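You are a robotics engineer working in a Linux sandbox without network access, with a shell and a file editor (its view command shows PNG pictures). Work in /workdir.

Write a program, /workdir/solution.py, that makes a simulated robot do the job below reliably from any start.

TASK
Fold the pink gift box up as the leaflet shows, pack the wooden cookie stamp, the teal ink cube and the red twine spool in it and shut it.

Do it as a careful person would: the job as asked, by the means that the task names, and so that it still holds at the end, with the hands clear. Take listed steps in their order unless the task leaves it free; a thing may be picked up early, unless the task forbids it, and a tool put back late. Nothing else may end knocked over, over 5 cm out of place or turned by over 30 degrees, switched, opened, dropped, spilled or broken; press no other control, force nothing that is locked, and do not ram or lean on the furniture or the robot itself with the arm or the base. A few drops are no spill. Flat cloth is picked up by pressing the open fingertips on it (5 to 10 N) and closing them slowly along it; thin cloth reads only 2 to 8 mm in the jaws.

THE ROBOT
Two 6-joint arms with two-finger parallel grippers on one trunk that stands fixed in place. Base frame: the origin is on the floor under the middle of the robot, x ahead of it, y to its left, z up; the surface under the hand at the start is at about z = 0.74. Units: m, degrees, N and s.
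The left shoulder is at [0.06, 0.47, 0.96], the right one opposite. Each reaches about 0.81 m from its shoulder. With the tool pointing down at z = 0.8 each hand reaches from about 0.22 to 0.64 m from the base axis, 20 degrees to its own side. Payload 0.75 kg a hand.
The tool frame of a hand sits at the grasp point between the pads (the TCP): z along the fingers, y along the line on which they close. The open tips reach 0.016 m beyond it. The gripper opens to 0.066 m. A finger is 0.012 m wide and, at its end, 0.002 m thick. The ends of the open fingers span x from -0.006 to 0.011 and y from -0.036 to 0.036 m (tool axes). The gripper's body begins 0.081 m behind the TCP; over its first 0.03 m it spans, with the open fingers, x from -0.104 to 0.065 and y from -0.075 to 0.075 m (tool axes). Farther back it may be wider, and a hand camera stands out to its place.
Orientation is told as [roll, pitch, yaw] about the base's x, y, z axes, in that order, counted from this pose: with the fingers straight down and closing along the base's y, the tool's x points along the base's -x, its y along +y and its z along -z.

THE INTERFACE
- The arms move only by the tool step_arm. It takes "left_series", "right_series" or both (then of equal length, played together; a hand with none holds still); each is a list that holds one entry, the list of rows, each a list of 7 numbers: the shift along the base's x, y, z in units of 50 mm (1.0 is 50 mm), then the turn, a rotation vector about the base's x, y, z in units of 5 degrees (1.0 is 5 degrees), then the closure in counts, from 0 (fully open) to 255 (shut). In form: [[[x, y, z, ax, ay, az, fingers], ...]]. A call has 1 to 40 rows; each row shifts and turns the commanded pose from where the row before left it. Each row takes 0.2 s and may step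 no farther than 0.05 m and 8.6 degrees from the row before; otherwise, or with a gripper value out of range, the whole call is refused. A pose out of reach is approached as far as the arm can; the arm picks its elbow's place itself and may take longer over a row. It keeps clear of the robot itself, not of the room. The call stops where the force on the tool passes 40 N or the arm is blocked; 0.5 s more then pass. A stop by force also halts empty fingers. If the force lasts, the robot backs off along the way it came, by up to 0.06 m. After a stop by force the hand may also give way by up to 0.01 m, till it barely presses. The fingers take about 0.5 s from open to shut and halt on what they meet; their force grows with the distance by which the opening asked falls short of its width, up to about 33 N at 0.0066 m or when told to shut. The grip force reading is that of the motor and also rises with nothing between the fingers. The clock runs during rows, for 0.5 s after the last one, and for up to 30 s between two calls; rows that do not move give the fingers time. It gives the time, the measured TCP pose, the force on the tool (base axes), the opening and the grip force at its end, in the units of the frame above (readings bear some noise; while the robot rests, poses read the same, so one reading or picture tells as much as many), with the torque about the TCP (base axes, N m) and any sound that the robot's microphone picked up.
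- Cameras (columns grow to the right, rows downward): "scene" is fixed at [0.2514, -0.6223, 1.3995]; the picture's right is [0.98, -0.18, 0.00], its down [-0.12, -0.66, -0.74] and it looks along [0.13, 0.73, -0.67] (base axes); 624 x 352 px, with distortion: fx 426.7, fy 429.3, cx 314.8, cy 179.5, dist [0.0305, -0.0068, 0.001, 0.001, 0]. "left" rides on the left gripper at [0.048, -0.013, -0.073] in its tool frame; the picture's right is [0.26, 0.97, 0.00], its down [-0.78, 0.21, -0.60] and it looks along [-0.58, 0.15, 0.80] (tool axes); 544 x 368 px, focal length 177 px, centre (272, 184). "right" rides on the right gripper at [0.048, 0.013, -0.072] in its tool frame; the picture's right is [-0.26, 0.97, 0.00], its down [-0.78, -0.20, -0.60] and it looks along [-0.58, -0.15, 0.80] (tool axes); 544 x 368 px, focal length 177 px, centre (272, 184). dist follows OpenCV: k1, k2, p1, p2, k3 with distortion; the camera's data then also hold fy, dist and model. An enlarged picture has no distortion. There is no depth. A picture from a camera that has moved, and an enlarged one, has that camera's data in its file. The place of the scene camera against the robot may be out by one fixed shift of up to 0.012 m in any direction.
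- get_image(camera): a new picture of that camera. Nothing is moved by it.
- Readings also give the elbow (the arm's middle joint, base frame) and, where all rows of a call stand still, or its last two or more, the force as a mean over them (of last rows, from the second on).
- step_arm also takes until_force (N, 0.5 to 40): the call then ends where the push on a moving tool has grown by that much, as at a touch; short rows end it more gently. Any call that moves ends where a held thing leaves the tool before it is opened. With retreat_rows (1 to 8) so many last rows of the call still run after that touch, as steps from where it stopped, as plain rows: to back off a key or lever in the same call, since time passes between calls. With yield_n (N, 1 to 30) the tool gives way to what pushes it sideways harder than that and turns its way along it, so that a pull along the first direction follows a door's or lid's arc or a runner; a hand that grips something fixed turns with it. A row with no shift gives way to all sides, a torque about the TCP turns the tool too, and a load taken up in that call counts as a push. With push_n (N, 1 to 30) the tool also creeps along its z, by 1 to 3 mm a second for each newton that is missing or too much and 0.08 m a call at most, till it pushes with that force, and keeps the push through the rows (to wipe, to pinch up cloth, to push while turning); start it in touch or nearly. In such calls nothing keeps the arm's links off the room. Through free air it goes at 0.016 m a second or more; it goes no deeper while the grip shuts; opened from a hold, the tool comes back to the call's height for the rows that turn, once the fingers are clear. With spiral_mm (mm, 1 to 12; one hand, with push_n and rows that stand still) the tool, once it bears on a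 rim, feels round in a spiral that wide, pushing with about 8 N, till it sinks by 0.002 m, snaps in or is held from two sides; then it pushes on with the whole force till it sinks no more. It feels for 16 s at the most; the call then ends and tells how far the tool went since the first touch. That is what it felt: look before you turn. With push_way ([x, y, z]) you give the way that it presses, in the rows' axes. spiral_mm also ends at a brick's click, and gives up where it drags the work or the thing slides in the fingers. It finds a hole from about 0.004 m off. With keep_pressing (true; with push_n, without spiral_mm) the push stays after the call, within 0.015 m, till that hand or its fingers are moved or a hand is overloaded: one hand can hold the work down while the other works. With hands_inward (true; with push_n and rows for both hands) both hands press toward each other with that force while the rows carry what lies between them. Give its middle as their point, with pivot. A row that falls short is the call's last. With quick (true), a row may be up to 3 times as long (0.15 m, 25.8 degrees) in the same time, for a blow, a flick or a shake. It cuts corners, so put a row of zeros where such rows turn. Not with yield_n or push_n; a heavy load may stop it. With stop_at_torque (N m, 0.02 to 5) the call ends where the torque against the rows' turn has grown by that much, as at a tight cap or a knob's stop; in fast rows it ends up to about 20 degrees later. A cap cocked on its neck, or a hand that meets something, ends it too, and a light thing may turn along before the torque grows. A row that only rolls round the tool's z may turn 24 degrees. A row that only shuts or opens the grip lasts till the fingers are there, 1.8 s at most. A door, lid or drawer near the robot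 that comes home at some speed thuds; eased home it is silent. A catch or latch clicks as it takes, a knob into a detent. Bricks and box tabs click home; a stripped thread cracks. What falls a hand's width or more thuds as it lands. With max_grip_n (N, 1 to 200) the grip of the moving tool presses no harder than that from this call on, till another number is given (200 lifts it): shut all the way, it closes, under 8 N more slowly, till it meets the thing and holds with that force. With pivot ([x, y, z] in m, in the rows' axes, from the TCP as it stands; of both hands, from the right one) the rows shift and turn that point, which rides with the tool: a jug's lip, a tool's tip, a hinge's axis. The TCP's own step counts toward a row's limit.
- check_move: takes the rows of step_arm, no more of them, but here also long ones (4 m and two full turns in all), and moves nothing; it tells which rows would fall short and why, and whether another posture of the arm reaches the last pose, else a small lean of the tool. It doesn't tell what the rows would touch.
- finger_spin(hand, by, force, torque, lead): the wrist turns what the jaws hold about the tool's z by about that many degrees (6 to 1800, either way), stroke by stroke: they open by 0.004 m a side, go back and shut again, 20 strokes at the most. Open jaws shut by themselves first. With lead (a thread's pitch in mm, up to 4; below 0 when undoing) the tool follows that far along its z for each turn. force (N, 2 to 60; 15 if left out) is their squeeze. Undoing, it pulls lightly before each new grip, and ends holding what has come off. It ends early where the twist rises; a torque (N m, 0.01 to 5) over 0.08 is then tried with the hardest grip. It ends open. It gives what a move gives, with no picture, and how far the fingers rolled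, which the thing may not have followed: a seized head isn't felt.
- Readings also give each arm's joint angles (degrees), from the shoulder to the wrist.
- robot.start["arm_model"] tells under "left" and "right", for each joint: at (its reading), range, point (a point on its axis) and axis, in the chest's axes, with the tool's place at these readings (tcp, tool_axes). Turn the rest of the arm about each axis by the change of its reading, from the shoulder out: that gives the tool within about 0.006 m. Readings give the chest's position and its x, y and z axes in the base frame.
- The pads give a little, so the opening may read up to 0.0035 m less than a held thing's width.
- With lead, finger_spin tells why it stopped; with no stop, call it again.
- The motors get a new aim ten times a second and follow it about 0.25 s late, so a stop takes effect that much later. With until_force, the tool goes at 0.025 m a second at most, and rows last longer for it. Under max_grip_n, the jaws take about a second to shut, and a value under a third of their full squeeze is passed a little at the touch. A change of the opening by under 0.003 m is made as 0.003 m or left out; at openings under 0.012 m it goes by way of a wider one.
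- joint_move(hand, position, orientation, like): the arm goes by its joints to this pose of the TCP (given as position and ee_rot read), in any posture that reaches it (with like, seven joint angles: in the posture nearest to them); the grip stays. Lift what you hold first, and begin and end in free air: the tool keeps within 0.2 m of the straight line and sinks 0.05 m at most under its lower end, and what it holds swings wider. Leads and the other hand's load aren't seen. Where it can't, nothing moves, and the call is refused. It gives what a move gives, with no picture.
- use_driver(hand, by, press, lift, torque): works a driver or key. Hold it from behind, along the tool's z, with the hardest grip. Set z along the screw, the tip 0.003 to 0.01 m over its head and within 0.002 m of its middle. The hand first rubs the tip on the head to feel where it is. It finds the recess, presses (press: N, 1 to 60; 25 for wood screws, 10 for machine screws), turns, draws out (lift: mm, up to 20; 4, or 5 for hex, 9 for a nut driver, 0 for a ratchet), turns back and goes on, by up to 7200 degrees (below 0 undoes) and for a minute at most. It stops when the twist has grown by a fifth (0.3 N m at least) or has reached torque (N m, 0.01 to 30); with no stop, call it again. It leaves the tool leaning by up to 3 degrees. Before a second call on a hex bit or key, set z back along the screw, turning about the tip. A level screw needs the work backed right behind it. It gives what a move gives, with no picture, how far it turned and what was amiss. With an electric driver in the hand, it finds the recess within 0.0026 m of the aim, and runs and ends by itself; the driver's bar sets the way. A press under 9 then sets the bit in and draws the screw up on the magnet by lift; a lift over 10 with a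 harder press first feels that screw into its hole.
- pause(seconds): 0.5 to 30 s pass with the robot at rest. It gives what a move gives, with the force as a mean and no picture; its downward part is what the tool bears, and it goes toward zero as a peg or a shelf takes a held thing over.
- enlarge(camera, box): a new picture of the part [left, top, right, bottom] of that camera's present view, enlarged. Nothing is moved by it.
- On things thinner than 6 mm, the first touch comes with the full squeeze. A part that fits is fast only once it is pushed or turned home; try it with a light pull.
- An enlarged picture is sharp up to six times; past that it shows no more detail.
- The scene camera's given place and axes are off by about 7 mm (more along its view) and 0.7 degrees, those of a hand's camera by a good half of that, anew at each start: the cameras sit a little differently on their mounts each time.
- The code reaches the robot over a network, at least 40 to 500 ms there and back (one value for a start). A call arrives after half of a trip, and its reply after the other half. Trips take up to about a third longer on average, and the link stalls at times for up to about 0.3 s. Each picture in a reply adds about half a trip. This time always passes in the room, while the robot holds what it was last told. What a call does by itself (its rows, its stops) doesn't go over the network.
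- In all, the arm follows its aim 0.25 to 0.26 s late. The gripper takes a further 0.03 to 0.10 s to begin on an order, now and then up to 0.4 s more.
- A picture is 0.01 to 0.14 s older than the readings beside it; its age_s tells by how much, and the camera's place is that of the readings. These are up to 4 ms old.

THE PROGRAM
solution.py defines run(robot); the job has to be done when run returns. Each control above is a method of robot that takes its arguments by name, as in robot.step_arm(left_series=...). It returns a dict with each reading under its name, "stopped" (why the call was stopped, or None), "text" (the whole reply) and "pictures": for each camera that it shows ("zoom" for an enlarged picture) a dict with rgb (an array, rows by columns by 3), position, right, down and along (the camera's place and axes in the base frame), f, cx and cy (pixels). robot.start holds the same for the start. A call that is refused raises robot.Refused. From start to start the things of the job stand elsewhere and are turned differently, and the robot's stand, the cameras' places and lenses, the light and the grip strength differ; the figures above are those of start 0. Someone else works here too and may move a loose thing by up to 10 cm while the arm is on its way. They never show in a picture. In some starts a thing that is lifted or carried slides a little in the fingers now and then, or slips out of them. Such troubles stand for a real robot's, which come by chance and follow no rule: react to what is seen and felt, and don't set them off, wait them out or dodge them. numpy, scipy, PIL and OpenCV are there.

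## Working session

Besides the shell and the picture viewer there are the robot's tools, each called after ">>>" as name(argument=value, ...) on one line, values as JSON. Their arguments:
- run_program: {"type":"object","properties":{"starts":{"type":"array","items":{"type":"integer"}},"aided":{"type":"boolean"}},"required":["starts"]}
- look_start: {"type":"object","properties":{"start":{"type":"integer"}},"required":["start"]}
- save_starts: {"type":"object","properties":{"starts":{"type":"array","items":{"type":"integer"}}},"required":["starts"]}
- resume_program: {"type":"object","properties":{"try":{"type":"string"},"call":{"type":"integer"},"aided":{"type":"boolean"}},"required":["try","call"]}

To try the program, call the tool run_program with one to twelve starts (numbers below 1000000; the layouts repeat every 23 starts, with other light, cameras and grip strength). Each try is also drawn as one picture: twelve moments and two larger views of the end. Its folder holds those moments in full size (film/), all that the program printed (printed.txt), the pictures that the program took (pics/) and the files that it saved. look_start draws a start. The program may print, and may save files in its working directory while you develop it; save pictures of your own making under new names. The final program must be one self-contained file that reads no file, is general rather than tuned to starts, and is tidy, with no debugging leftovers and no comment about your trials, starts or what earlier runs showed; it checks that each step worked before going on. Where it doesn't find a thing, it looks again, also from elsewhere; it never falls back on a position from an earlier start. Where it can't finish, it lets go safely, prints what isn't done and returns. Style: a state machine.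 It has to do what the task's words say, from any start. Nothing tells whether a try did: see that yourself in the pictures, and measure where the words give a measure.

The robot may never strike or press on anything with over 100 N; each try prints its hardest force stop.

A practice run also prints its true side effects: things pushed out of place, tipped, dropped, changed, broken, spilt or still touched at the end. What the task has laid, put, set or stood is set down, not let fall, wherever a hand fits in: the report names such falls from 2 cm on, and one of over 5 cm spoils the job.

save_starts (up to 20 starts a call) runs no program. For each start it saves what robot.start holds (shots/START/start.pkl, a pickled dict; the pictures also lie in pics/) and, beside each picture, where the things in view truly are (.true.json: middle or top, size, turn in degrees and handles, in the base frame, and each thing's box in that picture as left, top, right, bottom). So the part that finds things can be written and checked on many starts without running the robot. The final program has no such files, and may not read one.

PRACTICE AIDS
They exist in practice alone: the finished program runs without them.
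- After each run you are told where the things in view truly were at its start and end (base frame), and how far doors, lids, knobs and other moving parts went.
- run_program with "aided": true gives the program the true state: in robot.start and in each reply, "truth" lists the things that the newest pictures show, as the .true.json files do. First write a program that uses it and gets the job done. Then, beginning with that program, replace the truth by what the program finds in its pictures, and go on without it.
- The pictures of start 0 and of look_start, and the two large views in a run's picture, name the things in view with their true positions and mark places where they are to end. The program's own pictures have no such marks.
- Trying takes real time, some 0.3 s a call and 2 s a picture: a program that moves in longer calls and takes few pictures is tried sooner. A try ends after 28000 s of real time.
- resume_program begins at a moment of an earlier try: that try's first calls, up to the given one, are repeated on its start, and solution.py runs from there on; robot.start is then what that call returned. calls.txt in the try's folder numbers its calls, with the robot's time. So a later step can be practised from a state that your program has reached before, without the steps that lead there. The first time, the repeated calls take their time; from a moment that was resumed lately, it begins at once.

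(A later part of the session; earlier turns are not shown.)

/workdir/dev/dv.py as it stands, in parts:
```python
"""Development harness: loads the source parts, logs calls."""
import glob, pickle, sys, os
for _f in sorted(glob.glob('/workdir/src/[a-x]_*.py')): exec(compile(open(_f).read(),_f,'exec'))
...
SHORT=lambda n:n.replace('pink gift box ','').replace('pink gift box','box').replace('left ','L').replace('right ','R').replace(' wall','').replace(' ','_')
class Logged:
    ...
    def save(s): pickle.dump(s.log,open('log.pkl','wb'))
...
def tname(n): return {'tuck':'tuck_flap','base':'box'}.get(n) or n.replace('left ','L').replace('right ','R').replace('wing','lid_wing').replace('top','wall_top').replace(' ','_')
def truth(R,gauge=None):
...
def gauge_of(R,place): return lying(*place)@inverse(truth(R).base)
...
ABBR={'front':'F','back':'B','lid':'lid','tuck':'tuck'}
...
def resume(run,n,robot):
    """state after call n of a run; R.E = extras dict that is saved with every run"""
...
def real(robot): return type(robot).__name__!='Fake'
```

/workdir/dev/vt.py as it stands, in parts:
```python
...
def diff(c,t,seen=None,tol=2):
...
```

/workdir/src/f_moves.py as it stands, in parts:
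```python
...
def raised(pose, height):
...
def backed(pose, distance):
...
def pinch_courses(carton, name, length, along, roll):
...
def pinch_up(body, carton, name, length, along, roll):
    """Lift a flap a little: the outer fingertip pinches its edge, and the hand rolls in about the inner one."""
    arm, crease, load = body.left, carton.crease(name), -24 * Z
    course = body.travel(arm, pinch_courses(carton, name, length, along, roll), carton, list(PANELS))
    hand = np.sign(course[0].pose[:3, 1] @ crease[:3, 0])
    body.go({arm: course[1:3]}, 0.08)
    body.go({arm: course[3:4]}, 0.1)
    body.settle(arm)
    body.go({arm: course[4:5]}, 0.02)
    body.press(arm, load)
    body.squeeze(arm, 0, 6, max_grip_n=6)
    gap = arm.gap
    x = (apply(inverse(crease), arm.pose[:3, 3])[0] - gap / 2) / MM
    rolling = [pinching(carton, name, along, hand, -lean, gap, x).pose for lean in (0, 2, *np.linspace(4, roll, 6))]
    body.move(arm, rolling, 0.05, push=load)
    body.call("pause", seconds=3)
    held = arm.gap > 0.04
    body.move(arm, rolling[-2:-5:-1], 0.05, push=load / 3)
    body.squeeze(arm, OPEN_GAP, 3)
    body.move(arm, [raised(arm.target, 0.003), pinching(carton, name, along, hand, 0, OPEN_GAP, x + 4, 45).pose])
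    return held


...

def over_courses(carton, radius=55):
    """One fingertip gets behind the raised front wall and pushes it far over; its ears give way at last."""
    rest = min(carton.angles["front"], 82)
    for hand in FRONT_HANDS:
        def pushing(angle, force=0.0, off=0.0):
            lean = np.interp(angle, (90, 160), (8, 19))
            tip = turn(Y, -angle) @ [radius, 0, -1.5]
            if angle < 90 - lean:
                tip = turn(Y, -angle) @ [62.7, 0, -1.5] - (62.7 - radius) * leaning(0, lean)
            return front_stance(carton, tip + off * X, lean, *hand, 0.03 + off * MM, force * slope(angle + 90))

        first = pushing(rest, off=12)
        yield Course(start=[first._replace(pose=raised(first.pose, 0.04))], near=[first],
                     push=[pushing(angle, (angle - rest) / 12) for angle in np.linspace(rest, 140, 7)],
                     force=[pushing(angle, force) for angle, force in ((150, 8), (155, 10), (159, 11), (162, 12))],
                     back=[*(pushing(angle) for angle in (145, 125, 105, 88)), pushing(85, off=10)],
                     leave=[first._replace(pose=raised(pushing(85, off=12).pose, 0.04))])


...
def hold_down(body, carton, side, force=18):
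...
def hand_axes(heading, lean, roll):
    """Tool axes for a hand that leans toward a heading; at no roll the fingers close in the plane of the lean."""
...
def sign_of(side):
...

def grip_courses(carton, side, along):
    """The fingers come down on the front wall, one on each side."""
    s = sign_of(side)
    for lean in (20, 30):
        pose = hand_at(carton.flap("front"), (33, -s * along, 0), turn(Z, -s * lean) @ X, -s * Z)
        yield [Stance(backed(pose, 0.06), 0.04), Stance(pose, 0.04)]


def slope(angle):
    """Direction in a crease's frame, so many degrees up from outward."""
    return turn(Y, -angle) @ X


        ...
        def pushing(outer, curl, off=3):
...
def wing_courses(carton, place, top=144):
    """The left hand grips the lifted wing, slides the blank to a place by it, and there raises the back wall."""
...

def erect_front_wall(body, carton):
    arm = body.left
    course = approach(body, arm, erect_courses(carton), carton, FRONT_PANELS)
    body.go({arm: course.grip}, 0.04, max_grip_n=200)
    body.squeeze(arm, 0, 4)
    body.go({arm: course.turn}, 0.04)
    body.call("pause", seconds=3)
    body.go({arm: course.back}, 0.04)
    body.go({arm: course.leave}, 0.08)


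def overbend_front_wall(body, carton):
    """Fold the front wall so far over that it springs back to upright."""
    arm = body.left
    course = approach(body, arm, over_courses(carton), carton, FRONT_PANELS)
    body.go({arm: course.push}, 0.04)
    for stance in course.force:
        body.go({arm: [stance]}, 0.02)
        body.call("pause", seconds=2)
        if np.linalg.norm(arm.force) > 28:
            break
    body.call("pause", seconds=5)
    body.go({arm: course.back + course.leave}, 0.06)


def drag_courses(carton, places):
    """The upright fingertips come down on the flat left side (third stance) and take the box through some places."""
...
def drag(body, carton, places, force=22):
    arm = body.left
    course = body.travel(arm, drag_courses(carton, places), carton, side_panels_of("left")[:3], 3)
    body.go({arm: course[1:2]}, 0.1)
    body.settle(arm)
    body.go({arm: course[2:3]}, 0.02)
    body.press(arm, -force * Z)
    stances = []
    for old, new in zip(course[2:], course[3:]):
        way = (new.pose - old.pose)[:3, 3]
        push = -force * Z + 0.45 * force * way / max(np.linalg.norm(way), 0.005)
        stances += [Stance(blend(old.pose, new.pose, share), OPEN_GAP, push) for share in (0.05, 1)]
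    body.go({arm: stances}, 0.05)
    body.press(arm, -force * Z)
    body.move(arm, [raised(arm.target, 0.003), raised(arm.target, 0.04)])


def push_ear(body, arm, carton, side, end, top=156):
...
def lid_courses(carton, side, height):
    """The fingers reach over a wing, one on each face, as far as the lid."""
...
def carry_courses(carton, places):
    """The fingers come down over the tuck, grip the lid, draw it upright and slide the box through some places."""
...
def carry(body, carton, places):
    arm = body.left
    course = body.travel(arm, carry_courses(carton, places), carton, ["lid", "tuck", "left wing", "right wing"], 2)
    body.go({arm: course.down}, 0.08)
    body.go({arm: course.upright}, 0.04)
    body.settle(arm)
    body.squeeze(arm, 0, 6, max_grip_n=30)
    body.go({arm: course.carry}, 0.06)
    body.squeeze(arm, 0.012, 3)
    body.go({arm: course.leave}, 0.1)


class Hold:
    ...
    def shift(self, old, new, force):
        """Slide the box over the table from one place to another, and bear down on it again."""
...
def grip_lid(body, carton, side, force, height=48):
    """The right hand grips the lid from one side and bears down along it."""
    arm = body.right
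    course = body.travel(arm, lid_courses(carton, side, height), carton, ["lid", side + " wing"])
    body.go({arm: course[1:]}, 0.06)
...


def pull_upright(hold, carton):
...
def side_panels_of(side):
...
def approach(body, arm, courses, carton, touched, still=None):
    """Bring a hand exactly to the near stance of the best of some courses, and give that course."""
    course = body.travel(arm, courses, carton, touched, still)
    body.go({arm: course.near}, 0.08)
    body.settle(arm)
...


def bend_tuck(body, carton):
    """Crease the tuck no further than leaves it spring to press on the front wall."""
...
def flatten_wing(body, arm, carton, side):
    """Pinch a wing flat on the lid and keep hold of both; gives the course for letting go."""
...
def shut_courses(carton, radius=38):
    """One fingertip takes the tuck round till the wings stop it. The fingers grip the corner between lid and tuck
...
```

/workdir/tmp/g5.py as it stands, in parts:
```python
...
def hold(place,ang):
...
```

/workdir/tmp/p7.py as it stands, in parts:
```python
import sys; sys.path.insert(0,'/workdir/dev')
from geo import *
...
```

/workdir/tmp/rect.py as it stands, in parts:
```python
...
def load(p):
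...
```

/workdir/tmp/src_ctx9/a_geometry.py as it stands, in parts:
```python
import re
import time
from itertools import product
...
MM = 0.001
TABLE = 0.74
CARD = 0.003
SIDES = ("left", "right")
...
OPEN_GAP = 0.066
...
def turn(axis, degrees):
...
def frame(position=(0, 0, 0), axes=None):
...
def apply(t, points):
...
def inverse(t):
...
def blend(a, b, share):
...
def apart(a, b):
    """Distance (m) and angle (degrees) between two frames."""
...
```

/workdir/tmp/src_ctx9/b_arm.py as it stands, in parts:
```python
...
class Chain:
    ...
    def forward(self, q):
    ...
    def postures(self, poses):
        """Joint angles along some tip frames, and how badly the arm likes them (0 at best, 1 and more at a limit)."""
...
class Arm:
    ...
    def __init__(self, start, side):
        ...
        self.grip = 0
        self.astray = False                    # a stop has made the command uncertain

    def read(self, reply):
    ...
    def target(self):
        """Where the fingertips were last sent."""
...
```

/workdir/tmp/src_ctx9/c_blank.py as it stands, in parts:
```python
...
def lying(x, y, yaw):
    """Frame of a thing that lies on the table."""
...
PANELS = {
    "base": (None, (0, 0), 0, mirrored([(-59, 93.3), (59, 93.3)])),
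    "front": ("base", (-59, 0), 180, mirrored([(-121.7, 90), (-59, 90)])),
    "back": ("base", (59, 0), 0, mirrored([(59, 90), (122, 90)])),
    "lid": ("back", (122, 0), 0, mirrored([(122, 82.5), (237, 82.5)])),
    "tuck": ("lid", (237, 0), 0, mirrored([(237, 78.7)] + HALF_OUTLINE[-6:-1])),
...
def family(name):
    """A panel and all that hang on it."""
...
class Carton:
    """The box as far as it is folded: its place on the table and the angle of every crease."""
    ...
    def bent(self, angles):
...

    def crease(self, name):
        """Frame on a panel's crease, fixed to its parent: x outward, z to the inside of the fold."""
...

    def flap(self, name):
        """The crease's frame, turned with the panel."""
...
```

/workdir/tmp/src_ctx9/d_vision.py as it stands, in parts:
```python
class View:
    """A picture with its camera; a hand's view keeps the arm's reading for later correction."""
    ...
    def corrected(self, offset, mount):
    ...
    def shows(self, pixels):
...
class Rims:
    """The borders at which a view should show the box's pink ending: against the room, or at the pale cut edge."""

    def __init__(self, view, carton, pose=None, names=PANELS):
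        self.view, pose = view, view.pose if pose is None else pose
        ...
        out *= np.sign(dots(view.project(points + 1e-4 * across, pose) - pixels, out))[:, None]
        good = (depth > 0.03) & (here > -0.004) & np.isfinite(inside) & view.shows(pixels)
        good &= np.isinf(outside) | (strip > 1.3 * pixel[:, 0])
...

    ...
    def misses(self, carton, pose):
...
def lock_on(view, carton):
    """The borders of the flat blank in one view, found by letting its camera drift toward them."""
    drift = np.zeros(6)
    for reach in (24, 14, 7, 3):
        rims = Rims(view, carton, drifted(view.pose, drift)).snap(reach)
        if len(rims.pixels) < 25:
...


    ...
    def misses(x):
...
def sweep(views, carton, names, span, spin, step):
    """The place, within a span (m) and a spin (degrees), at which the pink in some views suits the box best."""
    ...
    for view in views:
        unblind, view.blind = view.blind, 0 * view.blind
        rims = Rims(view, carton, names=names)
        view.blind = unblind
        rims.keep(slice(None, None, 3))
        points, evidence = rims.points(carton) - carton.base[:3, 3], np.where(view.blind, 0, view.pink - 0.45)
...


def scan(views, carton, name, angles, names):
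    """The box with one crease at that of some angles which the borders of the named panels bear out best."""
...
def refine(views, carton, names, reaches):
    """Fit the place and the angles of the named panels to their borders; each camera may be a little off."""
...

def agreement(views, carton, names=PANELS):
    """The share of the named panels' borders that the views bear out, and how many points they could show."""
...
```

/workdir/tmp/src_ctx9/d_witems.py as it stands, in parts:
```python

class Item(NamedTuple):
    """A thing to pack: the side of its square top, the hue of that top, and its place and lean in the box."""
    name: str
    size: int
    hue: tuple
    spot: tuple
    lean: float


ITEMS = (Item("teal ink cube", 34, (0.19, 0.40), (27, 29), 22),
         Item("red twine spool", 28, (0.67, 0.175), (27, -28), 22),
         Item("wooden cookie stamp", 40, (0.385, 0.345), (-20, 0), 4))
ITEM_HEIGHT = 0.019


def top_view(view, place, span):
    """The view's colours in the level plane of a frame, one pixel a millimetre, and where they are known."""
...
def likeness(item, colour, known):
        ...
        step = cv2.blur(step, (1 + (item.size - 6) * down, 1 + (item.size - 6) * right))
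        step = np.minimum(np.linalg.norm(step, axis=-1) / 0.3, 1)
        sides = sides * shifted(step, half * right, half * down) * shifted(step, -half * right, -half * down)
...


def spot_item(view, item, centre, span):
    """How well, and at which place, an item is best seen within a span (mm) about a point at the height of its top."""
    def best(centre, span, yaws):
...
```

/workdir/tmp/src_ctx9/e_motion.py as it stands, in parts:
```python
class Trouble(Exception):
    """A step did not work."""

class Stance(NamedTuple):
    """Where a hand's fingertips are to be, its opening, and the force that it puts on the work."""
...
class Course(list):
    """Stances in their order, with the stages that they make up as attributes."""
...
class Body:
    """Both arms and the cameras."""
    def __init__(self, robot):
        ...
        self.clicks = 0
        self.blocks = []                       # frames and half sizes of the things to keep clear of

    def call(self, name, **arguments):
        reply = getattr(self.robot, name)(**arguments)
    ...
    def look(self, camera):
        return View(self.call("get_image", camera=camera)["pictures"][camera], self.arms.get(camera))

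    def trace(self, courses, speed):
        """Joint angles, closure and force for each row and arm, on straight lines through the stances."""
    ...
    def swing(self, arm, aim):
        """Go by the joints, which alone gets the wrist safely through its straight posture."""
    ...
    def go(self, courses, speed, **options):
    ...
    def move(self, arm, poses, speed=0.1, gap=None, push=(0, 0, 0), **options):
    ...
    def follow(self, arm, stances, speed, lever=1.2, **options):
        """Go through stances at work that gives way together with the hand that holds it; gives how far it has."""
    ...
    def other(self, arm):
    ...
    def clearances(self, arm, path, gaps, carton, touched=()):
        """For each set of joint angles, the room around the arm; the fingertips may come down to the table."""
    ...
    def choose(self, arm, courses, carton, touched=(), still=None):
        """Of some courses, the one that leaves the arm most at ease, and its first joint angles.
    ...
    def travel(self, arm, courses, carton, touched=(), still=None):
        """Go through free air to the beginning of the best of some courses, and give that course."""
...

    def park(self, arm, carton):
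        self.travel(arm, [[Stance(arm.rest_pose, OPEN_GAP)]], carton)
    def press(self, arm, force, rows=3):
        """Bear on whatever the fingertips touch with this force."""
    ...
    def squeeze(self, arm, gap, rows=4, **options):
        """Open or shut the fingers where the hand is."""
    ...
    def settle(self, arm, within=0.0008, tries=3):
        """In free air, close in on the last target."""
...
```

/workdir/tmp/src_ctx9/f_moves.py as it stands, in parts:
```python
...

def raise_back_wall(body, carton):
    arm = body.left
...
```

```bash
cd /workdir && python3 - <<'E'
def sub(p,pairs):
    s=open(p).read()
    for a,b in pairs:
        if isinstance(a,tuple):
            i=s.index(a[0]); j=s.index(a[1],i) if a[1] else len(s); s=s[:i]+b+s[j:]
        else:
            assert a in s,(p,a); s=s.replace(a,b)
    open(p,'w').write(s)
open('dev/sub.py','w').write('''def sub(p,*pairs):
    p='/workdir/src/'+p if '/' not in p else p; s=open(p).read()
    for a,b in pairs:
        if isinstance(a,tuple):
            i=s.index(a[0]); j=s.index(a[1],i) if a[1] else len(s); s=s[:i]+b+s[j:]
        else:
            assert s.count(a)==1,(p,a,s.count(a)); s=s.replace(a,b)
    open(p,'w').write(s)
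''')
sub('src/b_arm.py',[("self.astray = False                    # a stop has made the command uncertain","self.astray = True                     # the command is not known exactly, as after a stop")])
sub('src/c_blank.py',[('''    def crease(self, name):''','''    def moved(self, place):
        return Carton(place, self.angles)

    @property
    def shown(self):
        """The panels that are not tucked away."""
        hidden = [f"{side} {name}" for side in SIDES for name in ("inner", "front ear", "back ear")
                  if self.angles[side + " top"] + self.angles[side + " inner"] > 165]
        if self.angles["lid"] > 80:
            hidden += ["left wing", "right wing", "tuck"]
        return [name for name in PANELS if name not in hidden]

    def crease(self, name):''')])
sub('src/d_witems.py',[("step = np.minimum(np.linalg.norm(step, axis=-1) / 0.3, 1)","step = 1.3 - 0.195 / (np.linalg.norm(step, axis=-1) + 0.15)"),
 (('class Item','ITEM_HEIGHT'),'''class Item(NamedTuple):
    """A thing to pack: its width and that of its top's colour (mm), that hue, and its spot and the hand's lean in the box."""
    name: str
    width: int
    size: int
    hue: tuple
    spot: tuple
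    lean: float


ITEMS = (Item("teal ink cube", 34, 34, (0.19, 0.40), (27, 29), 22),
         Item("red twine spool", 38, 28, (0.67, 0.175), (27, -28), 22),
         Item("wooden cookie stamp", 40, 40, (0.385, 0.345), (-20, 0), 4))
''')])
open('src/d_witems.py','a').write('''

def bare_table(view, spot):
    """Whether the view shows nothing but the table top around a spot."""
    colour, known = top_view(view, lying(*spot, 0), 42)
    tint = np.abs(colour[..., 0] - colour[..., 2]) / colour.sum(-1)
    return ((tint < 0.085) * known).mean() > 0.97
''')
sub('src/d_vision.py',[(('def agreement',None),'''def agreement(views, carton, names, reach=2):
    """The share of the named panels' borders that the views bear out, and how many points they could show."""
    support = np.concatenate([Rims(view, carton, names=names).support(reach) for view in views])
    return support.sum() / max(len(support), 1), len(support)


def track(views, carton, doubts):
    """Find the box again: first its place, by the panels that are sure, then each doubtful crease within its range."""
    unsure = [kin for name in doubts for kin in family(name)]
    sure, found = [name for name in carton.shown if name not in unsure], []
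    for stages in ([], [(0.13, 45, 0.013)]):
        box = carton
        for stage in stages + [(0.016, 6, 0.004)]:
            box = sweep(views, box, sure, *stage)
        box = refine(views, box, sure, (5, 3))
        for name, (low, high) in doubts.items():
            box = scan(views, box, name, np.arange(low, high + 1, 5), carton.shown)
        box = refine(views, box, box.shown, (4, 2))
        found.append((agreement(views, box, box.shown)[0], box))
        if found[-1][0] > 0.75:
            break
    return max(found, key=lambda pair: pair[0])


def vagueness(lens, pose, carton, names):
    """How poorly a camera at this pose would tell the box's place and the angles of the named creases."""
    rims = Rims(lens, carton, pose, carton.shown)
    changes = [carton.moved(carton.place + step) for step in np.diag([MM, MM, 0.008])]
    changes += [carton.bent({name: carton.angles[name] + 2}) for name in names]
    jac = np.column_stack([rims.misses(change, pose) for change in changes])
    return np.trace(np.linalg.inv(jac.T @ jac + 0.1 * np.eye(len(changes))))
'''),
('''        unblind, view.blind = view.blind, 0 * view.blind
        rims = Rims(view, carton, names=names)
        view.blind = unblind
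''','''        rims = Rims(view, carton, names=names, anywhere=True)
'''),
("def __init__(self, view, carton, pose=None, names=PANELS):","def __init__(self, view, carton, pose=None, names=PANELS, anywhere=False):"),
("np.isfinite(inside) & view.shows(pixels)","np.isfinite(inside) & (anywhere | view.shows(pixels))"),
('''    drift = np.zeros(6)
    for reach in (24, 14, 7, 3):''','''    drift = np.zeros(6)
    carton = sweep([view], sweep([view], carton, PANELS, 0.06, 12, 0.012), PANELS, 0.015, 4.5, 0.005)
    for reach in (14, 7, 3):''')])
sub('src/e_motion.py',[('''        self.blocks = []                       # frames and half sizes of the things to keep clear of
''','''        self.blocks = []                       # frames and half sizes of the things to keep clear of
        self.wary = True                       # the box lies loose, so somebody may have moved it
'''),
('''    def park(self''','''    def begin(self, arm, courses, carton, touched, still=None):
        """Travel to the best of some courses, and see that the box is still where it was."""
        course = self.travel(arm, courses, carton, touched, still)
        if self.wary:
            views = [self.look(arm.side)]
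            share, count = agreement(views, refine(views, carton, carton.shown, (6, 4)), carton.shown, 3)
            if count > 20 and share < 0.45:
                raise Moved("the box is not where it was")
        return course

    def lookouts(self, arm, carton, foci, leans, distances):
        """Tip frames in easy reach, with their joint angles, in which a hand points at one of some foci."""
        for focus, heading, lean, roll, distance in product(foci, range(0, 360, 45), leans, range(0, 360, 90), distances):
            pose = backed(frame(focus, hand_axes(heading, lean, roll)), distance)
            cost, path = arm.chain.postures([pose])
            if cost < 0.15 and path[0, 4] > 0 and self.clearances(arm, path, [OPEN_GAP], carton)[0] > 0.03:
                yield pose, path[0]

    def look_from(self, arm, pose, carton):
        self.travel(arm, [[Stance(pose, OPEN_GAP)]], carton)
        return self.look(arm.side)

    def park(self'''),
('''class Stance(NamedTuple):''','''class Moved(Trouble):
    """A thing is not where it was seen."""


class Stance(NamedTuple):'''),
('''        return View(self.call("get_image"''','''        self.call("pause", seconds=0.5)
        return View(self.call("get_image"''')])
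sub('src/f_moves.py',[
("course = body.travel(arm, pinch_courses(","course = body.begin(arm, pinch_courses("),
("course = body.travel(arm, drag_courses(","course = body.begin(arm, drag_courses("),
("course = body.travel(arm, carry_courses(","course = body.begin(arm, carry_courses("),
("course = body.travel(arm, lid_courses(","course = body.begin(arm, lid_courses("),
("    course = body.travel(arm, courses, carton, touched, still)\n    body.go({arm: course.near}","    course = body.begin(arm, courses, carton, touched, still)\n    body.go({arm: course.near}"),
(('def grip_courses','def slope'),''),
(('def erect_front_wall','def erect_front_wall'),'''WING_PANELS = ["left wing", "lid", "tuck", "back"]


def raise_back_wall(body, carton, place):
    """Tells whether the fingers got hold of the wing."""
    arm = body.left
    course = approach(body, arm, wing_courses(carton, place), carton, WING_PANELS, 4)
    body.go({arm: course.grip}, 0.04, max_grip_n=30)
    body.squeeze(arm, 0, 5)
    if arm.gap < 0.0012:
        body.go({arm: course.grip[:1] + course.near + course.start}, 0.06)
        return False
    body.go({arm: course.slide}, 0.06)
    hold_down(body, Carton(place), "right")
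    body.go({arm: course.swing}, 0.06)
    body.call("pause", seconds=5)
    body.go({arm: course.back}, 0.06)
    body.call("pause", seconds=2)
    body.go({arm: course.rest}, 0.06)
    body.squeeze(arm, 0.04, 3)
    body.go({arm: course.leave}, 0.1)
    body.move(body.right, [raised(body.right.target, height) for height in (0.003, 0.06)])
    return True


'''),
("def over_courses(carton, radius=55):","def over_courses(carton, top, radius=55):"),
("force=[pushing(angle, force) for angle, force in ((150, 8), (155, 10), (159, 11), (162, 12))],","force=[pushing(angle, (angle - 126) / 3) for angle in np.arange(top, 147, -4)[::-1]],"),
("def overbend_front_wall(body, carton):","def overbend_front_wall(body, carton, top):"),
("over_courses(carton), carton","over_courses(carton, top), carton"),
])
open('src/f_moves.py','a').write('''

def grip_corner(body, carton):
    """The left hand takes the corner between lid and tuck; gives the course for shutting."""
    arm = body.left
    course = approach(body, arm, shut_courses(carton), carton, ["lid", "tuck"], 6)
    body.follow(arm, course.push[1:], 0.04, 1.5)
    body.squeeze(arm, 0, 6, max_grip_n=10)
    return course


def swing_lid_shut(body, course):
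    arm = body.left
    for stance in course.swing[::2] + course.press:
        body.go({arm: [stance]}, 0.04)
    body.press(arm, -10 * Z)
    body.call("pause", seconds=6)
    body.go({arm: course.leave}, 0.05)


def transfer_course(item, grasp, source, goal, height):
    """The stances that take an item, in a grasp, from one frame of its top to another by way of some height."""
    def holding(place, gap=0.0, out=0.0):
        return Stance(backed(place @ grasp, out), gap)

    loose = (item.width + 9) * MM
    first, last = (raised(place, TABLE + ITEM_HEIGHT + height - place[2, 3]) for place in (source, goal))
    return Course(start=[holding(source, OPEN_GAP, 0.07)], near=[holding(source, OPEN_GAP, 0.02)],
                  grip=[holding(source, OPEN_GAP)], carry=[holding(blend(first, last, k / 5)) for k in range(6)],
                  lower=[holding(raised(goal, 0.012))], place=[holding(raised(goal, -0.001))],
                  leave=[holding(goal, loose), holding(raised(goal, height + 0.01), loose)])


def grasp_at(heading, lean, hand):
    """Tip frame, in that of an item's top, with the fingers level on two sides of it."""
    return frame([0, 0, -0.011], hand_axes(heading, lean, 90 * hand))


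def headings(item):
    return range(0, 360, 90 if item.width == item.size else 30)


def fetch_courses(item, source, spots):
    """The right hand brings an item to one of some spots on the table, turned as suits the arm."""
    for spot, heading, lean, hand, spin in product(spots, headings(item), (0, 15, 28, 40), (1, -1), (0, 40, -40)):
        goal = frame([*spot, TABLE + ITEM_HEIGHT], turn(Z, spin) @ source[:3, :3])
        yield transfer_course(item, grasp_at(heading, lean, hand), source, goal, 0.036)


def stow_courses(item, source, carton):
    """The left hand sets an item on its spot in the box, leaning toward the front and clear of the lid."""
    for heading, hand in product(headings(item), (1, -1)):
        goal = carton.base @ frame([*np.multiply(item.spot, MM), CARD + ITEM_HEIGHT], turn(Z, 180 - heading))
        course = transfer_course(item, grasp_at(heading, item.lean, hand), source, goal, 0.078)
        yield course


def transfer(body, arm, item, course):
    """Tells whether the item was in the fingers up to its goal."""
    def holds():
        return abs(arm.gap / MM - item.width) < 7

    body.go({arm: course.near}, 0.08)
    body.settle(arm)
    body.go({arm: course.grip}, 0.04)
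    body.squeeze(arm, 0, 6, max_grip_n=25)
    kept = holds() and not body.go({arm: course.carry + course.lower}, 0.09, expect="left the tool") and holds()
    if not kept:
        body.squeeze(arm, (item.width + 12) * MM, 3)
        body.move(arm, [raised(arm.target, TABLE + 0.1 - arm.target[2, 3])])
        return False
    body.settle(arm)
    body.go({arm: course.place}, 0.03)
    body.squeeze(arm, course.leave[0].gap, 4)
    body.go({arm: course.leave}, 0.08)
    return True
''')
E
cat > src/g_job.py <<'E'


def station(x, y, yaw):
    return np.array([x, y, np.radians(yaw)])


BACK_STATION = station(0.295, 0.24, -3)
FRONT_STATION = station(0.352, 0.245, -62)
EAR_STATIONS = {"left": station(0.368, 0.245, -32), "right": station(0.375, 0.22, -188)}
ROLL_STATIONS = {"left": FRONT_STATION, "right": EAR_STATIONS["right"]}
WING_SPOT = np.array([0.465, 0.35])        # where the left hand can work on the wing at any turn of the blank
RELAYS = list(product((0.26, 0.3, 0.35, 0.4), (-0.05, -0.01, 0.03)))
SEARCH_FOCI = [("right", 0.4, -0.2), ("right", 0.52, -0.14), ("left", 0.36, 0.03), ("left", 0.42, 0.2),
               ("right", 0.35, -0.36), ("left", 0.4, 0.38), ("right", 0.55, -0.3), ("left", 0.24, 0.2)]


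class Job:
    """The state machine: each state does one step, checks it and names the state to follow."""

    TRIES = 5

    def __init__(self, robot):
        self.body = Body(robot)
        self.carton = None
        self.lenses = {}                       # for each hand a view that is blind only where its fingers are
        self.hold = None                       # the right hand's grip on the lid
        self.wing_holds = {}                   # for each hand that pinches a wing, its course
        self.side = "left"                     # the side that is being folded
        self.places = {}                       # frames of the tops of the items outside the box
        self.unpacked = list(ITEMS)
        self.visits = Counter()
        self.pending = "finding the box"

    def run(self, state=None):
        state = state or self.find_box
        while state:
            state = self.step(state)

    def step(self, state):
        self.stage = (state.__name__, self.side, len(self.unpacked))
        self.visits[self.stage] += 1
        if self.visits[self.stage] > self.TRIES:
            return self.give_up(state)
        try:
            return state()
        except (Trouble, self.body.robot.Refused) as trouble:
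            print(f"{state.__name__}: {trouble}")
            self.recover(trouble)
            return state

    @property
    def attempt(self):
        """How often the present state has been tried before."""
        return self.visits[self.stage] - 1

    # Seeing

    def observe(self, changes=None, place=None, arm=None):
        """Measure the box. Changes give, for each crease that was worked on, its likely, least and greatest angle."""
        arm, changes = arm or self.body.left, changes or {}
        expected = self.carton.bent({name: angles[0] for name, angles in changes.items()})
        self.carton = expected = expected if place is None else expected.moved(place)
        doubts, views = {name: angles[1:] for name, angles in changes.items() if angles[1:]}, []
        for pose in self.vantages(arm, expected, list(doubts)):
            views.append(self.body.look_from(arm, pose, self.carton))
            share, self.carton = track(views, expected, doubts)
            if share > 0.75:
                break
        if share < 0.5:
            self.carton = expected
            raise Trouble("the box is not to be seen")
        return self.carton.angles

    def vantages(self, arm, carton, names):
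        """Three poses, well apart, from which a hand sees the box and the named creases best."""
        middles = [apply(carton.flap(name), [0.03, 0, 0]) for name in names]
        focus = np.mean([apply(carton.base, [0, 0, 0.03])] * max(len(names), 1) + middles, 0)
        lens = self.lenses[arm]
        seat = inverse(arm.chain.forward(lens.q + arm.offset)) @ lens.pose
        options = list(self.body.lookouts(arm, carton, [focus], (14, 36), [0.18]))
        if len(options) < 6:
            options += self.body.lookouts(arm, carton, [focus], (25, 48, 60), [0.23])
        rated = sorted(options, key=lambda option: np.log(vagueness(lens, option[0] @ seat, carton, names))
                       + 0.4 * np.abs(option[1] - arm.aim).max())
        chosen = []
        for pose, _ in rated:
            if all(apart(pose, other)[0] > 0.08 for other in chosen):
                chosen.append(pose)
        return chosen[:3]

    def overview(self, side, x, y):
        arm = self.body.arms[side]
        options = self.body.lookouts(arm, self.carton, [[x, y, TABLE]], (8, 24, 40), [0.19, 0.26])
        pose, _ = min(options, key=lambda option: 3 * option[0][2, 2] + 5 * option[0][2, 3] + 0.3 * np.abs(option[1] - arm.aim).max())
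        return self.body.look_from(arm, pose, self.carton)

    def spot(self, view, item, centre, span):
        """Note where a view shows an item, if it does."""
        score, place = spot_item(view, item, np.array([*centre[:2], TABLE + ITEM_HEIGHT + 0.002]), span)
        if score > 0.55:
            self.places[item] = place
        return score > 0.55

    def seek(self, items):
        """Look over the table till some items are found; gives the last view."""
        for side, x, y in SEARCH_FOCI:
            view = self.overview(side, x, y)
            items = [item for item in items if not self.spot(view, item, (x, y), 240)]
            self.fence()
            if not items:
                return view
            self.body.park(self.body.arms[side], self.carton)
        raise Trouble(f"the {items[0].name} is not to be seen")

    def fence(self, but=None):
        """Keep the arms clear of the items on the table, and of the leaflet."""
        self.body.blocks = [(place, np.array([0.022, 0.022, 0.003])) for item, place in self.places.items() if item != but]

    # Holding and moving the box

    def bring(self, place):
        """See that the box, with its lid up, stands at a station."""
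        off = np.abs(self.carton.place - place)
        if off[:2].max() < 0.022 and off[2] < np.radians(7):
            return
        if self.hold and off[2] < np.radians(45):
            self.hold.shift(self.carton.place, place, 12)
        else:
            self.let_go()
            carry(self.body, self.carton, [place])
        self.observe({"back": (self.carton.angles["back"], 50, 100)} if not self.hold else {}, place)

    def take_lid(self, force, height=48):
        """The right hand grips the lid over the wing that faces it."""
        if not self.hold:
            side = "left" if self.side == "right" else "right"
            self.hold = grip_lid(self.body, self.carton, side, force, height)
            self.body.wary = False
            if not 0.001 < self.body.right.gap < 0.006:
                self.let_go()
                raise Trouble("the right hand has missed the lid")
            return True

    def let_go(self, park=True):
        if self.hold:
            hold, self.hold = self.hold, None
            hold.let_go(0.1)
            self.body.wary = not self.wing_holds
            if park:
                self.body.park(self.body.right, self.carton)

    def clear_hand(self, arm):
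        """Open a hand and draw it back."""
        self.body.press(arm, 0 * Z)
        self.body.squeeze(arm, min(arm.gap + 0.025, OPEN_GAP), 3)
        self.body.move(arm, [raised(backed(arm.target, 0.04), 0.02)], 0.06)

    def recover(self, trouble):
        """Free the working hands and measure the box anew."""
        try:
            if not isinstance(trouble, Moved):
                for arm in self.body.arms.values():
                    if arm not in self.wing_holds and not (self.hold and arm is self.hold.arm):
                        self.clear_hand(arm)
            if len(self.lenses) == 2:
                arm = self.body.right if self.body.left in self.wing_holds else self.body.left
                self.observe(arm=arm)
        except (Trouble, self.body.robot.Refused) as further:
            print(f"recovering: {further}")

    def give_up(self, state):
        for arm in self.body.arms.values():
            try:
                self.clear_hand(arm)
                self.body.park(arm, self.carton)
            except (Trouble, self.body.robot.Refused) as trouble:
                print(f"letting go: {trouble}")
        print(f"Not done: the step {state.__name__} and those after it.")

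    # States

    def find_box(self):
        views = [self.body.look(camera) for camera in ("scene", *SIDES)]
        carton = sweep(views, Carton((0.38, 0.12, 0)), PANELS, 0.3, 180, 0.03)
        self.carton = sweep(views, carton, PANELS, 0.05, 12, 0.01)
        return self.calibrate

    def calibrate(self):
        """Both hands look at the flat blank from many sides, which tells where hands and cameras truly are."""
        body, found = self.body, []
        for arm in (body.right, body.left):
            body.park(body.other(arm), self.carton)
            foci = apply(self.carton.base, np.array([(0, 130, 0), (-30, 60, 0), (130, 70, 0)]) * [MM, sign_of(arm.side) * MM, 0])
            options = list(body.lookouts(arm, self.carton, foci, (8, 28, 45), (0.1, 0.17)))
            views = [body.look_from(arm, pose, self.carton) for pose in spread_out(options, arm.aim, 7)]
            found += [rims for view in views if (rims := lock_on(view, self.carton))]
            self.lenses[arm] = views[0]
            views[0].fingers = np.minimum.reduce([view.blind for view in views])
        place, misfit = calibrate([body.left, body.right], found, self.carton.place)
        if misfit > 0.45 or min(sum(rims.view.arm is arm for rims in found) for arm in self.lenses) < 5:
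            self.lenses.clear()
            return self.find_box
        for arm, lens in self.lenses.items():
            lens.pose, lens.blind = lens.corrected(arm.offset, arm.mount), lens.fingers
        self.carton = Carton(place)
        return self.find_items

    def find_items(self):
        self.seek(ITEMS)
        self.body.park(self.body.right, self.carton)
        return self.lay_out

    def lay_out(self):
        """Drag the blank till its left wing is in easy reach."""
        body, carton = self.body, self.carton
        way = WING_SPOT - apply(carton.base, [0.18, 0.106, 0])[:2]
        costs = []
        for courses in (pinch_courses(carton, "left wing", 54.5, -11, 40), wing_courses(carton, BACK_STATION)):
            body.choose(body.left, courses, carton, PANELS, 4)
            costs.append(body.cost)
        if max(costs) < 0.25 or np.linalg.norm(way) < 0.02:
            return self.crease_wing
        place = carton.place + [*way, 0]
        drag(body, carton, [place])
        self.observe(place=place)
        return self.lay_out

    def crease_wing(self):
        pinch_up(self.body, self.carton, "left wing", 54.5, -11, 40)
        angles = self.observe({"left wing": (20, 0, 40)})
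        return self.raise_back if angles["left wing"] > 9 else self.lay_out

    def raise_back(self):
        if not raise_back_wall(self.body, self.carton, BACK_STATION):
            self.observe({"left wing": (self.carton.angles["left wing"], 0, 40)})
            return self.crease_wing
        self.carton = Carton(BACK_STATION, {"back": 76})
        self.body.park(self.body.right, self.carton)
        angles = self.observe({"back": (76, 0, 100), "left wing": (0, -10, 40)})
        return self.crease_front if angles["back"] > 50 else self.lay_out

    def crease_front(self):
        self.let_go()
        self.bring(FRONT_STATION)
        rest = self.carton.angles["front"]
        pinch_up(self.body, self.carton, "front", 62.7, -15, 24 if rest < 5 else 34)
        angles = self.observe({"front": (rest + 10, 0, 45), "back": (self.carton.angles["back"], 50, 90)})
        return self.erect_front if angles["front"] > 15 else self.crease_front

    def erect_front(self):
        if self.take_lid(16):
            self.observe({"back": (self.carton.angles["back"], 50, 90)})
        erect_front_wall(self.body, self.carton)
        front = self.observe({"front": (63, 0, 90)})["front"]
        return self.set_front if front > 45 else self.erect_front if front > 12 else self.crease_front

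    def set_front(self):
        overbend_front_wall(self.body, self.carton, 155 + 3 * self.attempt)
        ears = {side + " front ear": (-30, -60, 0) for side in SIDES}
        if self.observe({"front": (90, 50, 110)} | ears)["front"] < 86:
            return self.set_front
        pull_upright(self.hold, self.carton)
        self.carton = self.carton.bent({"back": 89, "lid": 0})
        return self.fold_back_ear

    def fold_ear(self, end):
        """Tells whether the ear stays in."""
        self.bring(EAR_STATIONS[self.side])
        if self.take_lid(12):
            pull_upright(self.hold, self.carton)
            self.observe()
        name = f"{self.side} {end} ear"
        push_ear(self.body, self.body.left, self.carton, self.side, end, 156 + 4 * min(self.attempt, 2))
        return self.observe({name: (85, -45, 105)})[name] > 72

    def fold_back_ear(self):
        return self.fold_front_ear if self.fold_ear("back") else self.fold_back_ear

    def fold_front_ear(self):
        return self.curl_side if self.fold_ear("front") else self.fold_front_ear

    def curl_side(self):
        curl_side(self.body, self.hold, self.carton, self.side)
        outer, top, inner = side_panels_of(self.side)[:3]
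        angles = self.observe({outer: (50, 0, 80), top: (22, 0, 60), inner: (0, -5, 40)})
        return self.roll_side if angles[outer] > 30 else self.curl_side

    def roll_side(self):
        self.bring(ROLL_STATIONS[self.side])
        outer, top, inner, *ears = side_panels_of(self.side)
        if not roll_side(self.body, self.carton, self.side):
            self.observe({outer: (60, 30, 95), top: (50, 10, 100), inner: (45, 0, 110)})
            return self.roll_side
        rolled = {outer: (90,), top: (85,), inner: (95,), "front": (90,), "back": (90,)} | {ear: (90,) for ear in ears}
        self.observe(rolled)
        self.let_go()
        if self.side == "right":
            return self.next_item
        self.side = "right"
        self.observe()
        return self.fold_back_ear

    def next_item(self):
        """Decide what the first unpacked item needs."""
        if not self.unpacked:
            return self.crease_tuck
        item = self.unpacked[0]
        if item not in self.places:
            self.seek([item])
        if self.inside(self.places[item]):
            self.places.pop(self.unpacked.pop(0))
            return self.next_item
        self.fence(item)
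        self.body.choose(self.body.left, stow_courses(item, self.places[item], self.carton), self.carton, PANELS)
        return self.stow_item if self.body.cost < 1.5 else self.fetch_item

    def inside(self, place):
        return (np.abs(apply(inverse(self.carton.base), place[:3, 3])[:2]) < [0.045, 0.07]).all()

    def reach_item(self, arm, item, courses):
        """Hover over an item till a look bears out its place; gives the course, or None if it is gone."""
        for _ in range(3):
            before = self.places.pop(item)
            course = self.body.travel(arm, courses(before), self.carton)
            view = self.body.look(arm.side)
            if not self.spot(view, item, before[:3, 3], 130):
                return None
            if apart(before, self.places[item])[0] < 0.012:
                return self.body.travel(arm, courses(self.places[item]), self.carton)

    def fetch_item(self):
        body, item = self.body, self.unpacked[0]
        body.park(body.left, self.carton)
        view = self.overview("right", 0.33, -0.04)
        spots = [spot for spot in RELAYS if bare_table(view, spot)]
        spots = sorted(spots, key=lambda spot: np.hypot(spot[0] - 0.29, spot[1]))[:2]
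        course = self.reach_item(body.right, item, lambda place: fetch_courses(item, place, spots))
        if course:
            grasp = inverse(self.places.pop(item)) @ course.grip[0].pose
            if transfer(body, body.right, item, course):
                self.places[item] = course.leave[0].pose @ inverse(grasp)
        body.park(body.right, self.carton)
        return self.next_item

    def stow_item(self):
        body, item = self.body, self.unpacked[0]
        self.observe()
        course = self.reach_item(body.left, item, lambda place: stow_courses(item, place, self.carton))
        if course:
            del self.places[item]
            transfer(body, body.left, item, course)
            self.spot(self.overview("left", *apply(self.carton.base, [-0.02, 0, 0])[:2]), item, self.carton.place, 130)
        return self.next_item

    def crease_tuck(self):
        self.observe()
        self.bring(ROLL_STATIONS["right"])
        if self.take_lid(10, 92):
            self.observe()
        bend_tuck(self.body, self.carton)
        return self.fold_right_wing if self.observe({"tuck": (60, 0, 100)})["tuck"] > 40 else self.crease_tuck

    def fold_wing(self, arm, side, force):
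        """Pinch a wing flat and hold the box by it; tells whether that worked."""
        name, course = side + " wing", flatten_wing(self.body, arm, self.carton, side)
        if not 0.0045 < arm.gap < 0.011:
            self.body.go({arm: course.release + course.leave}, 0.06)
            self.observe({name: (60, -10, 110)}, arm=arm)
            return False
        self.body.press(self.body.other(arm), 0 * Z)
        self.body.press(arm, -force * Z)
        self.wing_holds[arm], self.carton = course, self.carton.bent({name: 172})
        return True

    def release_wing(self, arm, side):
        course = self.wing_holds.pop(arm)
        self.body.press(arm, 0 * Z)
        self.body.go({arm: course.release + course.leave}, 0.06)
        self.carton = self.carton.bent({side + " wing": 104})

    def fold_right_wing(self):
        if not self.fold_wing(self.body.left, "right", 16):
            return self.fold_right_wing
        self.let_go(park=False)
        self.observe({"left wing": (10, -10, 35)}, arm=self.body.right)
        return self.fold_left_wing

    def fold_left_wing(self):
        if not self.fold_wing(self.body.right, "left", 8):
            return self.fold_left_wing
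        self.release_wing(self.body.left, "right")
        self.observe({"right wing": (104, 60, 120), "tuck": (self.carton.angles["tuck"], 30, 100)})
        return self.shut_lid

    def shut_lid(self):
        body = self.body
        course = grip_corner(body, self.carton)
        if body.left.gap < 0.025:
            raise Trouble("the left hand has missed the tuck")
        self.release_wing(body.right, "left")
        swing_lid_shut(body, course)
        body.park(body.right, self.carton)
        return self.check_lid

    def check_lid(self):
        lid = self.observe({"tuck": (90,), "lid": (90, 0, 95)})["lid"]
        self.body.park(self.body.left, self.carton)
        print("The box is packed and shut." if lid > 85 else "Not done: the lid is not shut.")


def spread_out(options, start, count):
    """Of some poses with their joint angles, so many that differ most, in an order that keeps the way short."""
    angles = np.array([q for _, q in options])
    weighted = angles * [2, 2, 2, 1, 1.3, 0.6]
    picks = [cdist([start], angles).argmin()]
    while len(picks) < count:
        picks.append(cdist(weighted[picks], weighted).min(0).argmax())
    order = picks[:1]
    while len(order) < len(set(picks)):
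        order.append(min(set(picks) - set(order), key=lambda k: np.abs(angles[k] - angles[order[-1]]).max()))
    return [options[k][0] for k in order]


def run(robot):
    Job(robot).run()
E
sed -i 's/^import time$/from collections import Counter/' src/a_geometry.py
python3 - <<'E'
import sys; sys.path.insert(0,'/workdir/dev')
from sub import sub
s=open('/workdir/src/f_moves.py').read()
i=s.index('def raise_back_wall'); print(s.count('def raise_back_wall'))
sub('f_moves.py',("    body.squeeze(arm, 0, 4)\n    body.press(body.other(arm), 0 * Z)\n    return course","    body.squeeze(arm, 0, 4)\n    return course"),
("        course = transfer_course(item, grasp_at(heading, item.lean, hand), source, goal, 0.078)\n        yield course","        yield transfer_course(item, grasp_at(heading, item.lean, hand), source, goal, 0.078)"))
sub('/workdir/dev/dv.py',("import glob, pickle, sys, os","import glob, pickle, sys, os, time"))
E
```

```text
1
```

```bash
cd /workdir && cat > dev/dj.py <<'E'
"""Job with logging: compares vision with the truth (if aided), snapshots each state for resuming."""
import sys; sys.path.insert(0,'/workdir/dev')
import dv
from dv import *
from vt import diff
def short(c,names=None): return ' '.join('%s=%.0f'%(ABBR[n],c.angles[n]) for n in (names or ABBR) if names or abs(c.angles[n])>1.5)+' |%.0f %.0f %.0f'%tuple(c.place*[1e3,1e3,57.3])
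_track=dv.track; TR=[]
def track(views,carton,doubts):
    r=_track(views,carton,doubts); TR.append(r[0]); return r
dv.track=track
_agree=dv.agreement; AG=[]
def agreement(views,carton,names,reach=2):
    r=_agree(views,carton,names,reach)
    if reach==3: AG.append('%.2f/%d'%r)
    return r
dv.agreement=agreement
_cal=dv.calibrate
def calibrate(arms,found,place):
    r=_cal(arms,found,place); print('  calib',len(found),'misfit %.2f'%r[1],[np.degrees(a.offset).round(1).tolist() for a in arms]); return r
dv.calibrate=calibrate
class DevJob(Job):
    G=None; use_truth=False; until=None
    def setup(s): s.obs=[]; s.snaps={}; s.last={}; s.t0=time.time()
    def step(s,state):
        R=s.body.robot; s.body.robot=None
        s.snaps[R.n]=pickle.dumps(({k:v for k,v in vars(s).items() if k not in('obs','snaps','use_truth','until','lenses')},state.__name__,R.T,[(a.side,i) for i,a in enumerate(s.lenses)]))
        s.body.robot=R; s.head='[%d %ds] %s'%(R.n,R.log[-1][2].get('t',0),state.__name__)
        if state.__name__==s.until: print(s.head,'STOP'); return None
        if state.__name__ not in('next_item',): print(s.head)
        nxt=Job.step(s,state)
        if state.__name__=='calibrate' and 'box' in R.T and nxt==s.find_items:
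            s.G=gauge_of(R,s.carton.place); print('  gauge',(apply(s.G,[.35,.2,0])-[.35,.2,0])[:2]*1e3)
        if state.__name__=='calibrate': pickle.dump({a.side:{k:v for k,v in vars(l).items() if k!='arm'} for a,l in s.lenses.items()},open('lenses.pkl','wb')); s.lens_file=os.path.abspath('lenses.pkl')
        return nxt
    def observe(s,changes=None,place=None,arm=None):
        R=s.body.robot; before=s.carton; n0=R.n; del TR[:]
        try: Job.observe(s,changes,place,arm)
        finally:
            c=s.carton; t=None; seen={}
            for l in R.log[len(R.log)-(R.n-n0):]:
                if l[0]=='get_image': seen.update({SHORT(x['name']):x for x in l[2].get('truth',[])})
            if s.G is not None and seen:
                R.seen=seen; t=truth(R,s.G); t=Carton(t.place+[0,0,2*np.pi*round((c.place[2]-t.place[2])/2/np.pi)],{n:t.angles[n] if tname(n) in seen else c.angles[n] for n in PANELS if n!='base'})
            ref=t or c; names=[n for n in ABBR if abs(ref.angles[n]-s.last.get(n,0))>2.5 or n in(changes or{}) and changes[n][1:]]
            s.last.update({n:ref.angles[n] for n in names})
            print('    ',short(ref,names) if names else short(ref,['back']),'tilt%d'%seen['box']['tilt'] if seen.get('box',{}).get('tilt') else '','~',' '.join('%.2f'%x for x in TR),('err '+diff(c,t,seen,3)) if t else '',*(['chk']+AG if AG else [])); del AG[:]
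            s.obs.append(dict(n0=n0,n=R.n,before=(before.place,before.angles),changes=changes,place=place,truth=t and (t.place,t.angles),seen=set(seen)))
            if t and s.use_truth: s.carton=t
        return s.carton.angles
    def spot(s,view,item,centre,span):
        sc,P=spot_item(view,item,np.array([*centre[:2],TABLE+ITEM_HEIGHT+.002]),span); t=s.body.robot.seen.get(SHORT(item.name))
        e='' if not t or s.G is None else 'err %.0f %.0f yaw %.0f'%(*(P[:2,3]-apply(s.G,t['centre'])[:2])*1e3,(np.degrees(np.arctan2(P[1,0],P[0,0]))-t['yaw']+45)%90-45)+' tilt%d'%t['tilt']
        print('    ',item.name.split()[-1],'%.2f'%sc,(P[:2,3]*1e3).round(),e)
        return Job.spot(s,view,item,centre,span)
def play(robot,resume=None,use_truth=False,until=None,state=None,prepare=None):
    R=Logged(robot)
    if resume:
        d=glob.glob('/workdir/runs/%03d_*'%resume[0])[0]; V,name,T,_=pickle.loads(pickle.load(open(d+'/snaps.pkl','rb'))[resume[1]])
        J=DevJob.__new__(DevJob); vars(J).update(V); J.body.robot=R; R.n=resume[1]; R.T={**T,**R.T}; J.lenses={}
        for side,v in pickle.load(open(J.lens_file,'rb')).items():
            l=View.__new__(View); vars(l).update(v); l.arm=J.body.arms[side]; J.lenses[l.arm]=l
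        last=J.last; J.setup(); J.last=last; first=getattr(J,state or name)
    else: J=DevJob(R); J.setup(); first=None
    J.use_truth,J.until=use_truth,until
    if prepare: prepare(J)
    try: J.run(first)
    finally:
        print('[%d %ds] end, real %ds'%(R.n,R.log[-1][2].get('t',0),time.time()-J.t0))
        if real(robot): R.save(); pickle.dump(J.snaps,open('snaps.pkl','wb')); pickle.dump(J.obs,open('obs.pkl','wb'))
    return J
E
cat > dev/dry.py <<'E'
"""Dry run of the Job against a kinematic stand-in: dry.py <layouts...>; with no layout, runs solution.py."""
import sys,inspect; sys.path.insert(0,'/workdir/dev')
import dv,dj
from dj import *
os.chdir('/workdir/tmp'); LAY=pickle.load(open('/workdir/dev/layouts.pkl','rb'))
class Fake:
    class Refused(Exception): pass
    rows=0
    def __init__(s,k): s.start=pickle.load(open('/workdir/shots/%d/start.pkl'%k,'rb')); s.T=LAY[k]
    def __getattr__(s,name):
        def f(**kw):
            for k in('left_series','right_series'):
                if k in kw:
                    r=np.array(kw[k][0]); assert len(r)<=40
                    a,b=np.linalg.norm(r[:,:3],axis=1).max(),np.linalg.norm(r[:,3:6],axis=1).max()*5
                    if a>1 or b>8.6: print('!! ROW TOO LONG',a,b)
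                    s.rows+=len(r)
            s.rows+=3+5*kw.get('seconds',0); c=kw.get('camera','scene')
            return {'t':s.rows/5,'text':'','stopped':None,'pictures':{c:s.start['pictures'][c]},**({'heard':'click click'} if 'roll_side' in [f.function for f in inspect.stack(0)[:7]] else {})}
        return f
_call=Body.call
def call(self,name,**kw):
    r=_call(self,name,**kw); st={f.function:f.frame for f in inspect.stack(0)[:7]}
    for a in self.arms.values():
        a.q=a.aim-a.offset
        if a.grip<255: a.gap=.066*(1-a.grip/255)
        elif a.side+'_series' in kw and 'squeeze' in st:
            a.gap=st['transfer'].f_locals['item'].width*MM if 'transfer' in st else next((g for n,g in dict(pinch_up=.062,flatten_wing=.0065,grip_corner=.045).items() if n in st),.002)
    return r
Body.call=call
def stub(F):
    b=F.T['pink gift box']; P=np.array([*b['centre'][:2],np.radians(b['yaw']+90)])
    dv.track=lambda v,c,d:(1,c); dv.sweep=lambda v,c,*a:Carton(P); dv.agreement=lambda *a:(1,99); dv.refine=lambda v,c,*a:c
    dv.lock_on=lambda v,c:type('R',(),dict(view=v))(); dv.calibrate=lambda a,f,p:(P,.1)
    t=F.T['teal ink cube']; tray=inverse(lying(*t['centre'][:2],np.radians(t['yaw'])))
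    dv.bare_table=lambda v,s:(np.abs(apply(tray,[*s,0])[:2])-[.05,.125]).max()>.05
    def spot(s,view,item,centre,span):
        fn=[f.function for f in inspect.stack(0)[:4]]; t=F.T.get(item.name) or F.T['teal ink cube']
        if 'seek' in fn: s.places[item]=frame([*t['centre'][:2],.763],turn(Z,t['yaw']))
        elif 'reach_item' in fn: s.places[item]=inspect.stack(0)[1].frame.f_locals['before']
        else: s.places[item]=s.carton.base
        return True
    DevJob.spot=spot
if len(sys.argv)>1:
    for k in map(int,sys.argv[1:]):
        F=Fake(k); stub(F); print('== layout',k); play(F)
else:
    import runpy; F=Fake(16); stub(F); runpy.run_path('/workdir/solution.py')['run'](F)
E
python3 dev/dry.py 16 2>&1 | grep -v '^     ' | cut -c1-170
```

```text
== layout 16
[0 0s] find_box
[6 5s] calibrate
[54 97s] find_items
[58 103s] lay_out
  cost 4.2 left ['base'] post 4.23 (d0.61 pitch62 slack-11) 
[70 120s] lay_out
[70 120s] crease_wing
[86 147s] raise_back
[110 207s] crease_front
[138 257s] crease_front
[154 280s] erect_front
[176 321s] set_front
[189 355s] fold_back_ear
  cost 0.8 left ['left back ear'] post 0.61 (d0.57 pitch27 slack10) left front ear/d405@7:6 front/d405@8:6 left wing/cam@4:9
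[203 391s] fold_front_ear
  cost 0.7 left ['left front ear'] post 0.01 (d0.39 pitch34 slack34) left back ear/fing46@8:2 front/fing64@8:4
[211 418s] curl_side
[223 446s] roll_side
[251 488s] roll_side
[273 521s] roll_side
[295 554s] roll_side
[317 587s] roll_side
[339 621s] roll_side
Not done: the step roll_side and those after it.
[349 640s] end, real 15s
```

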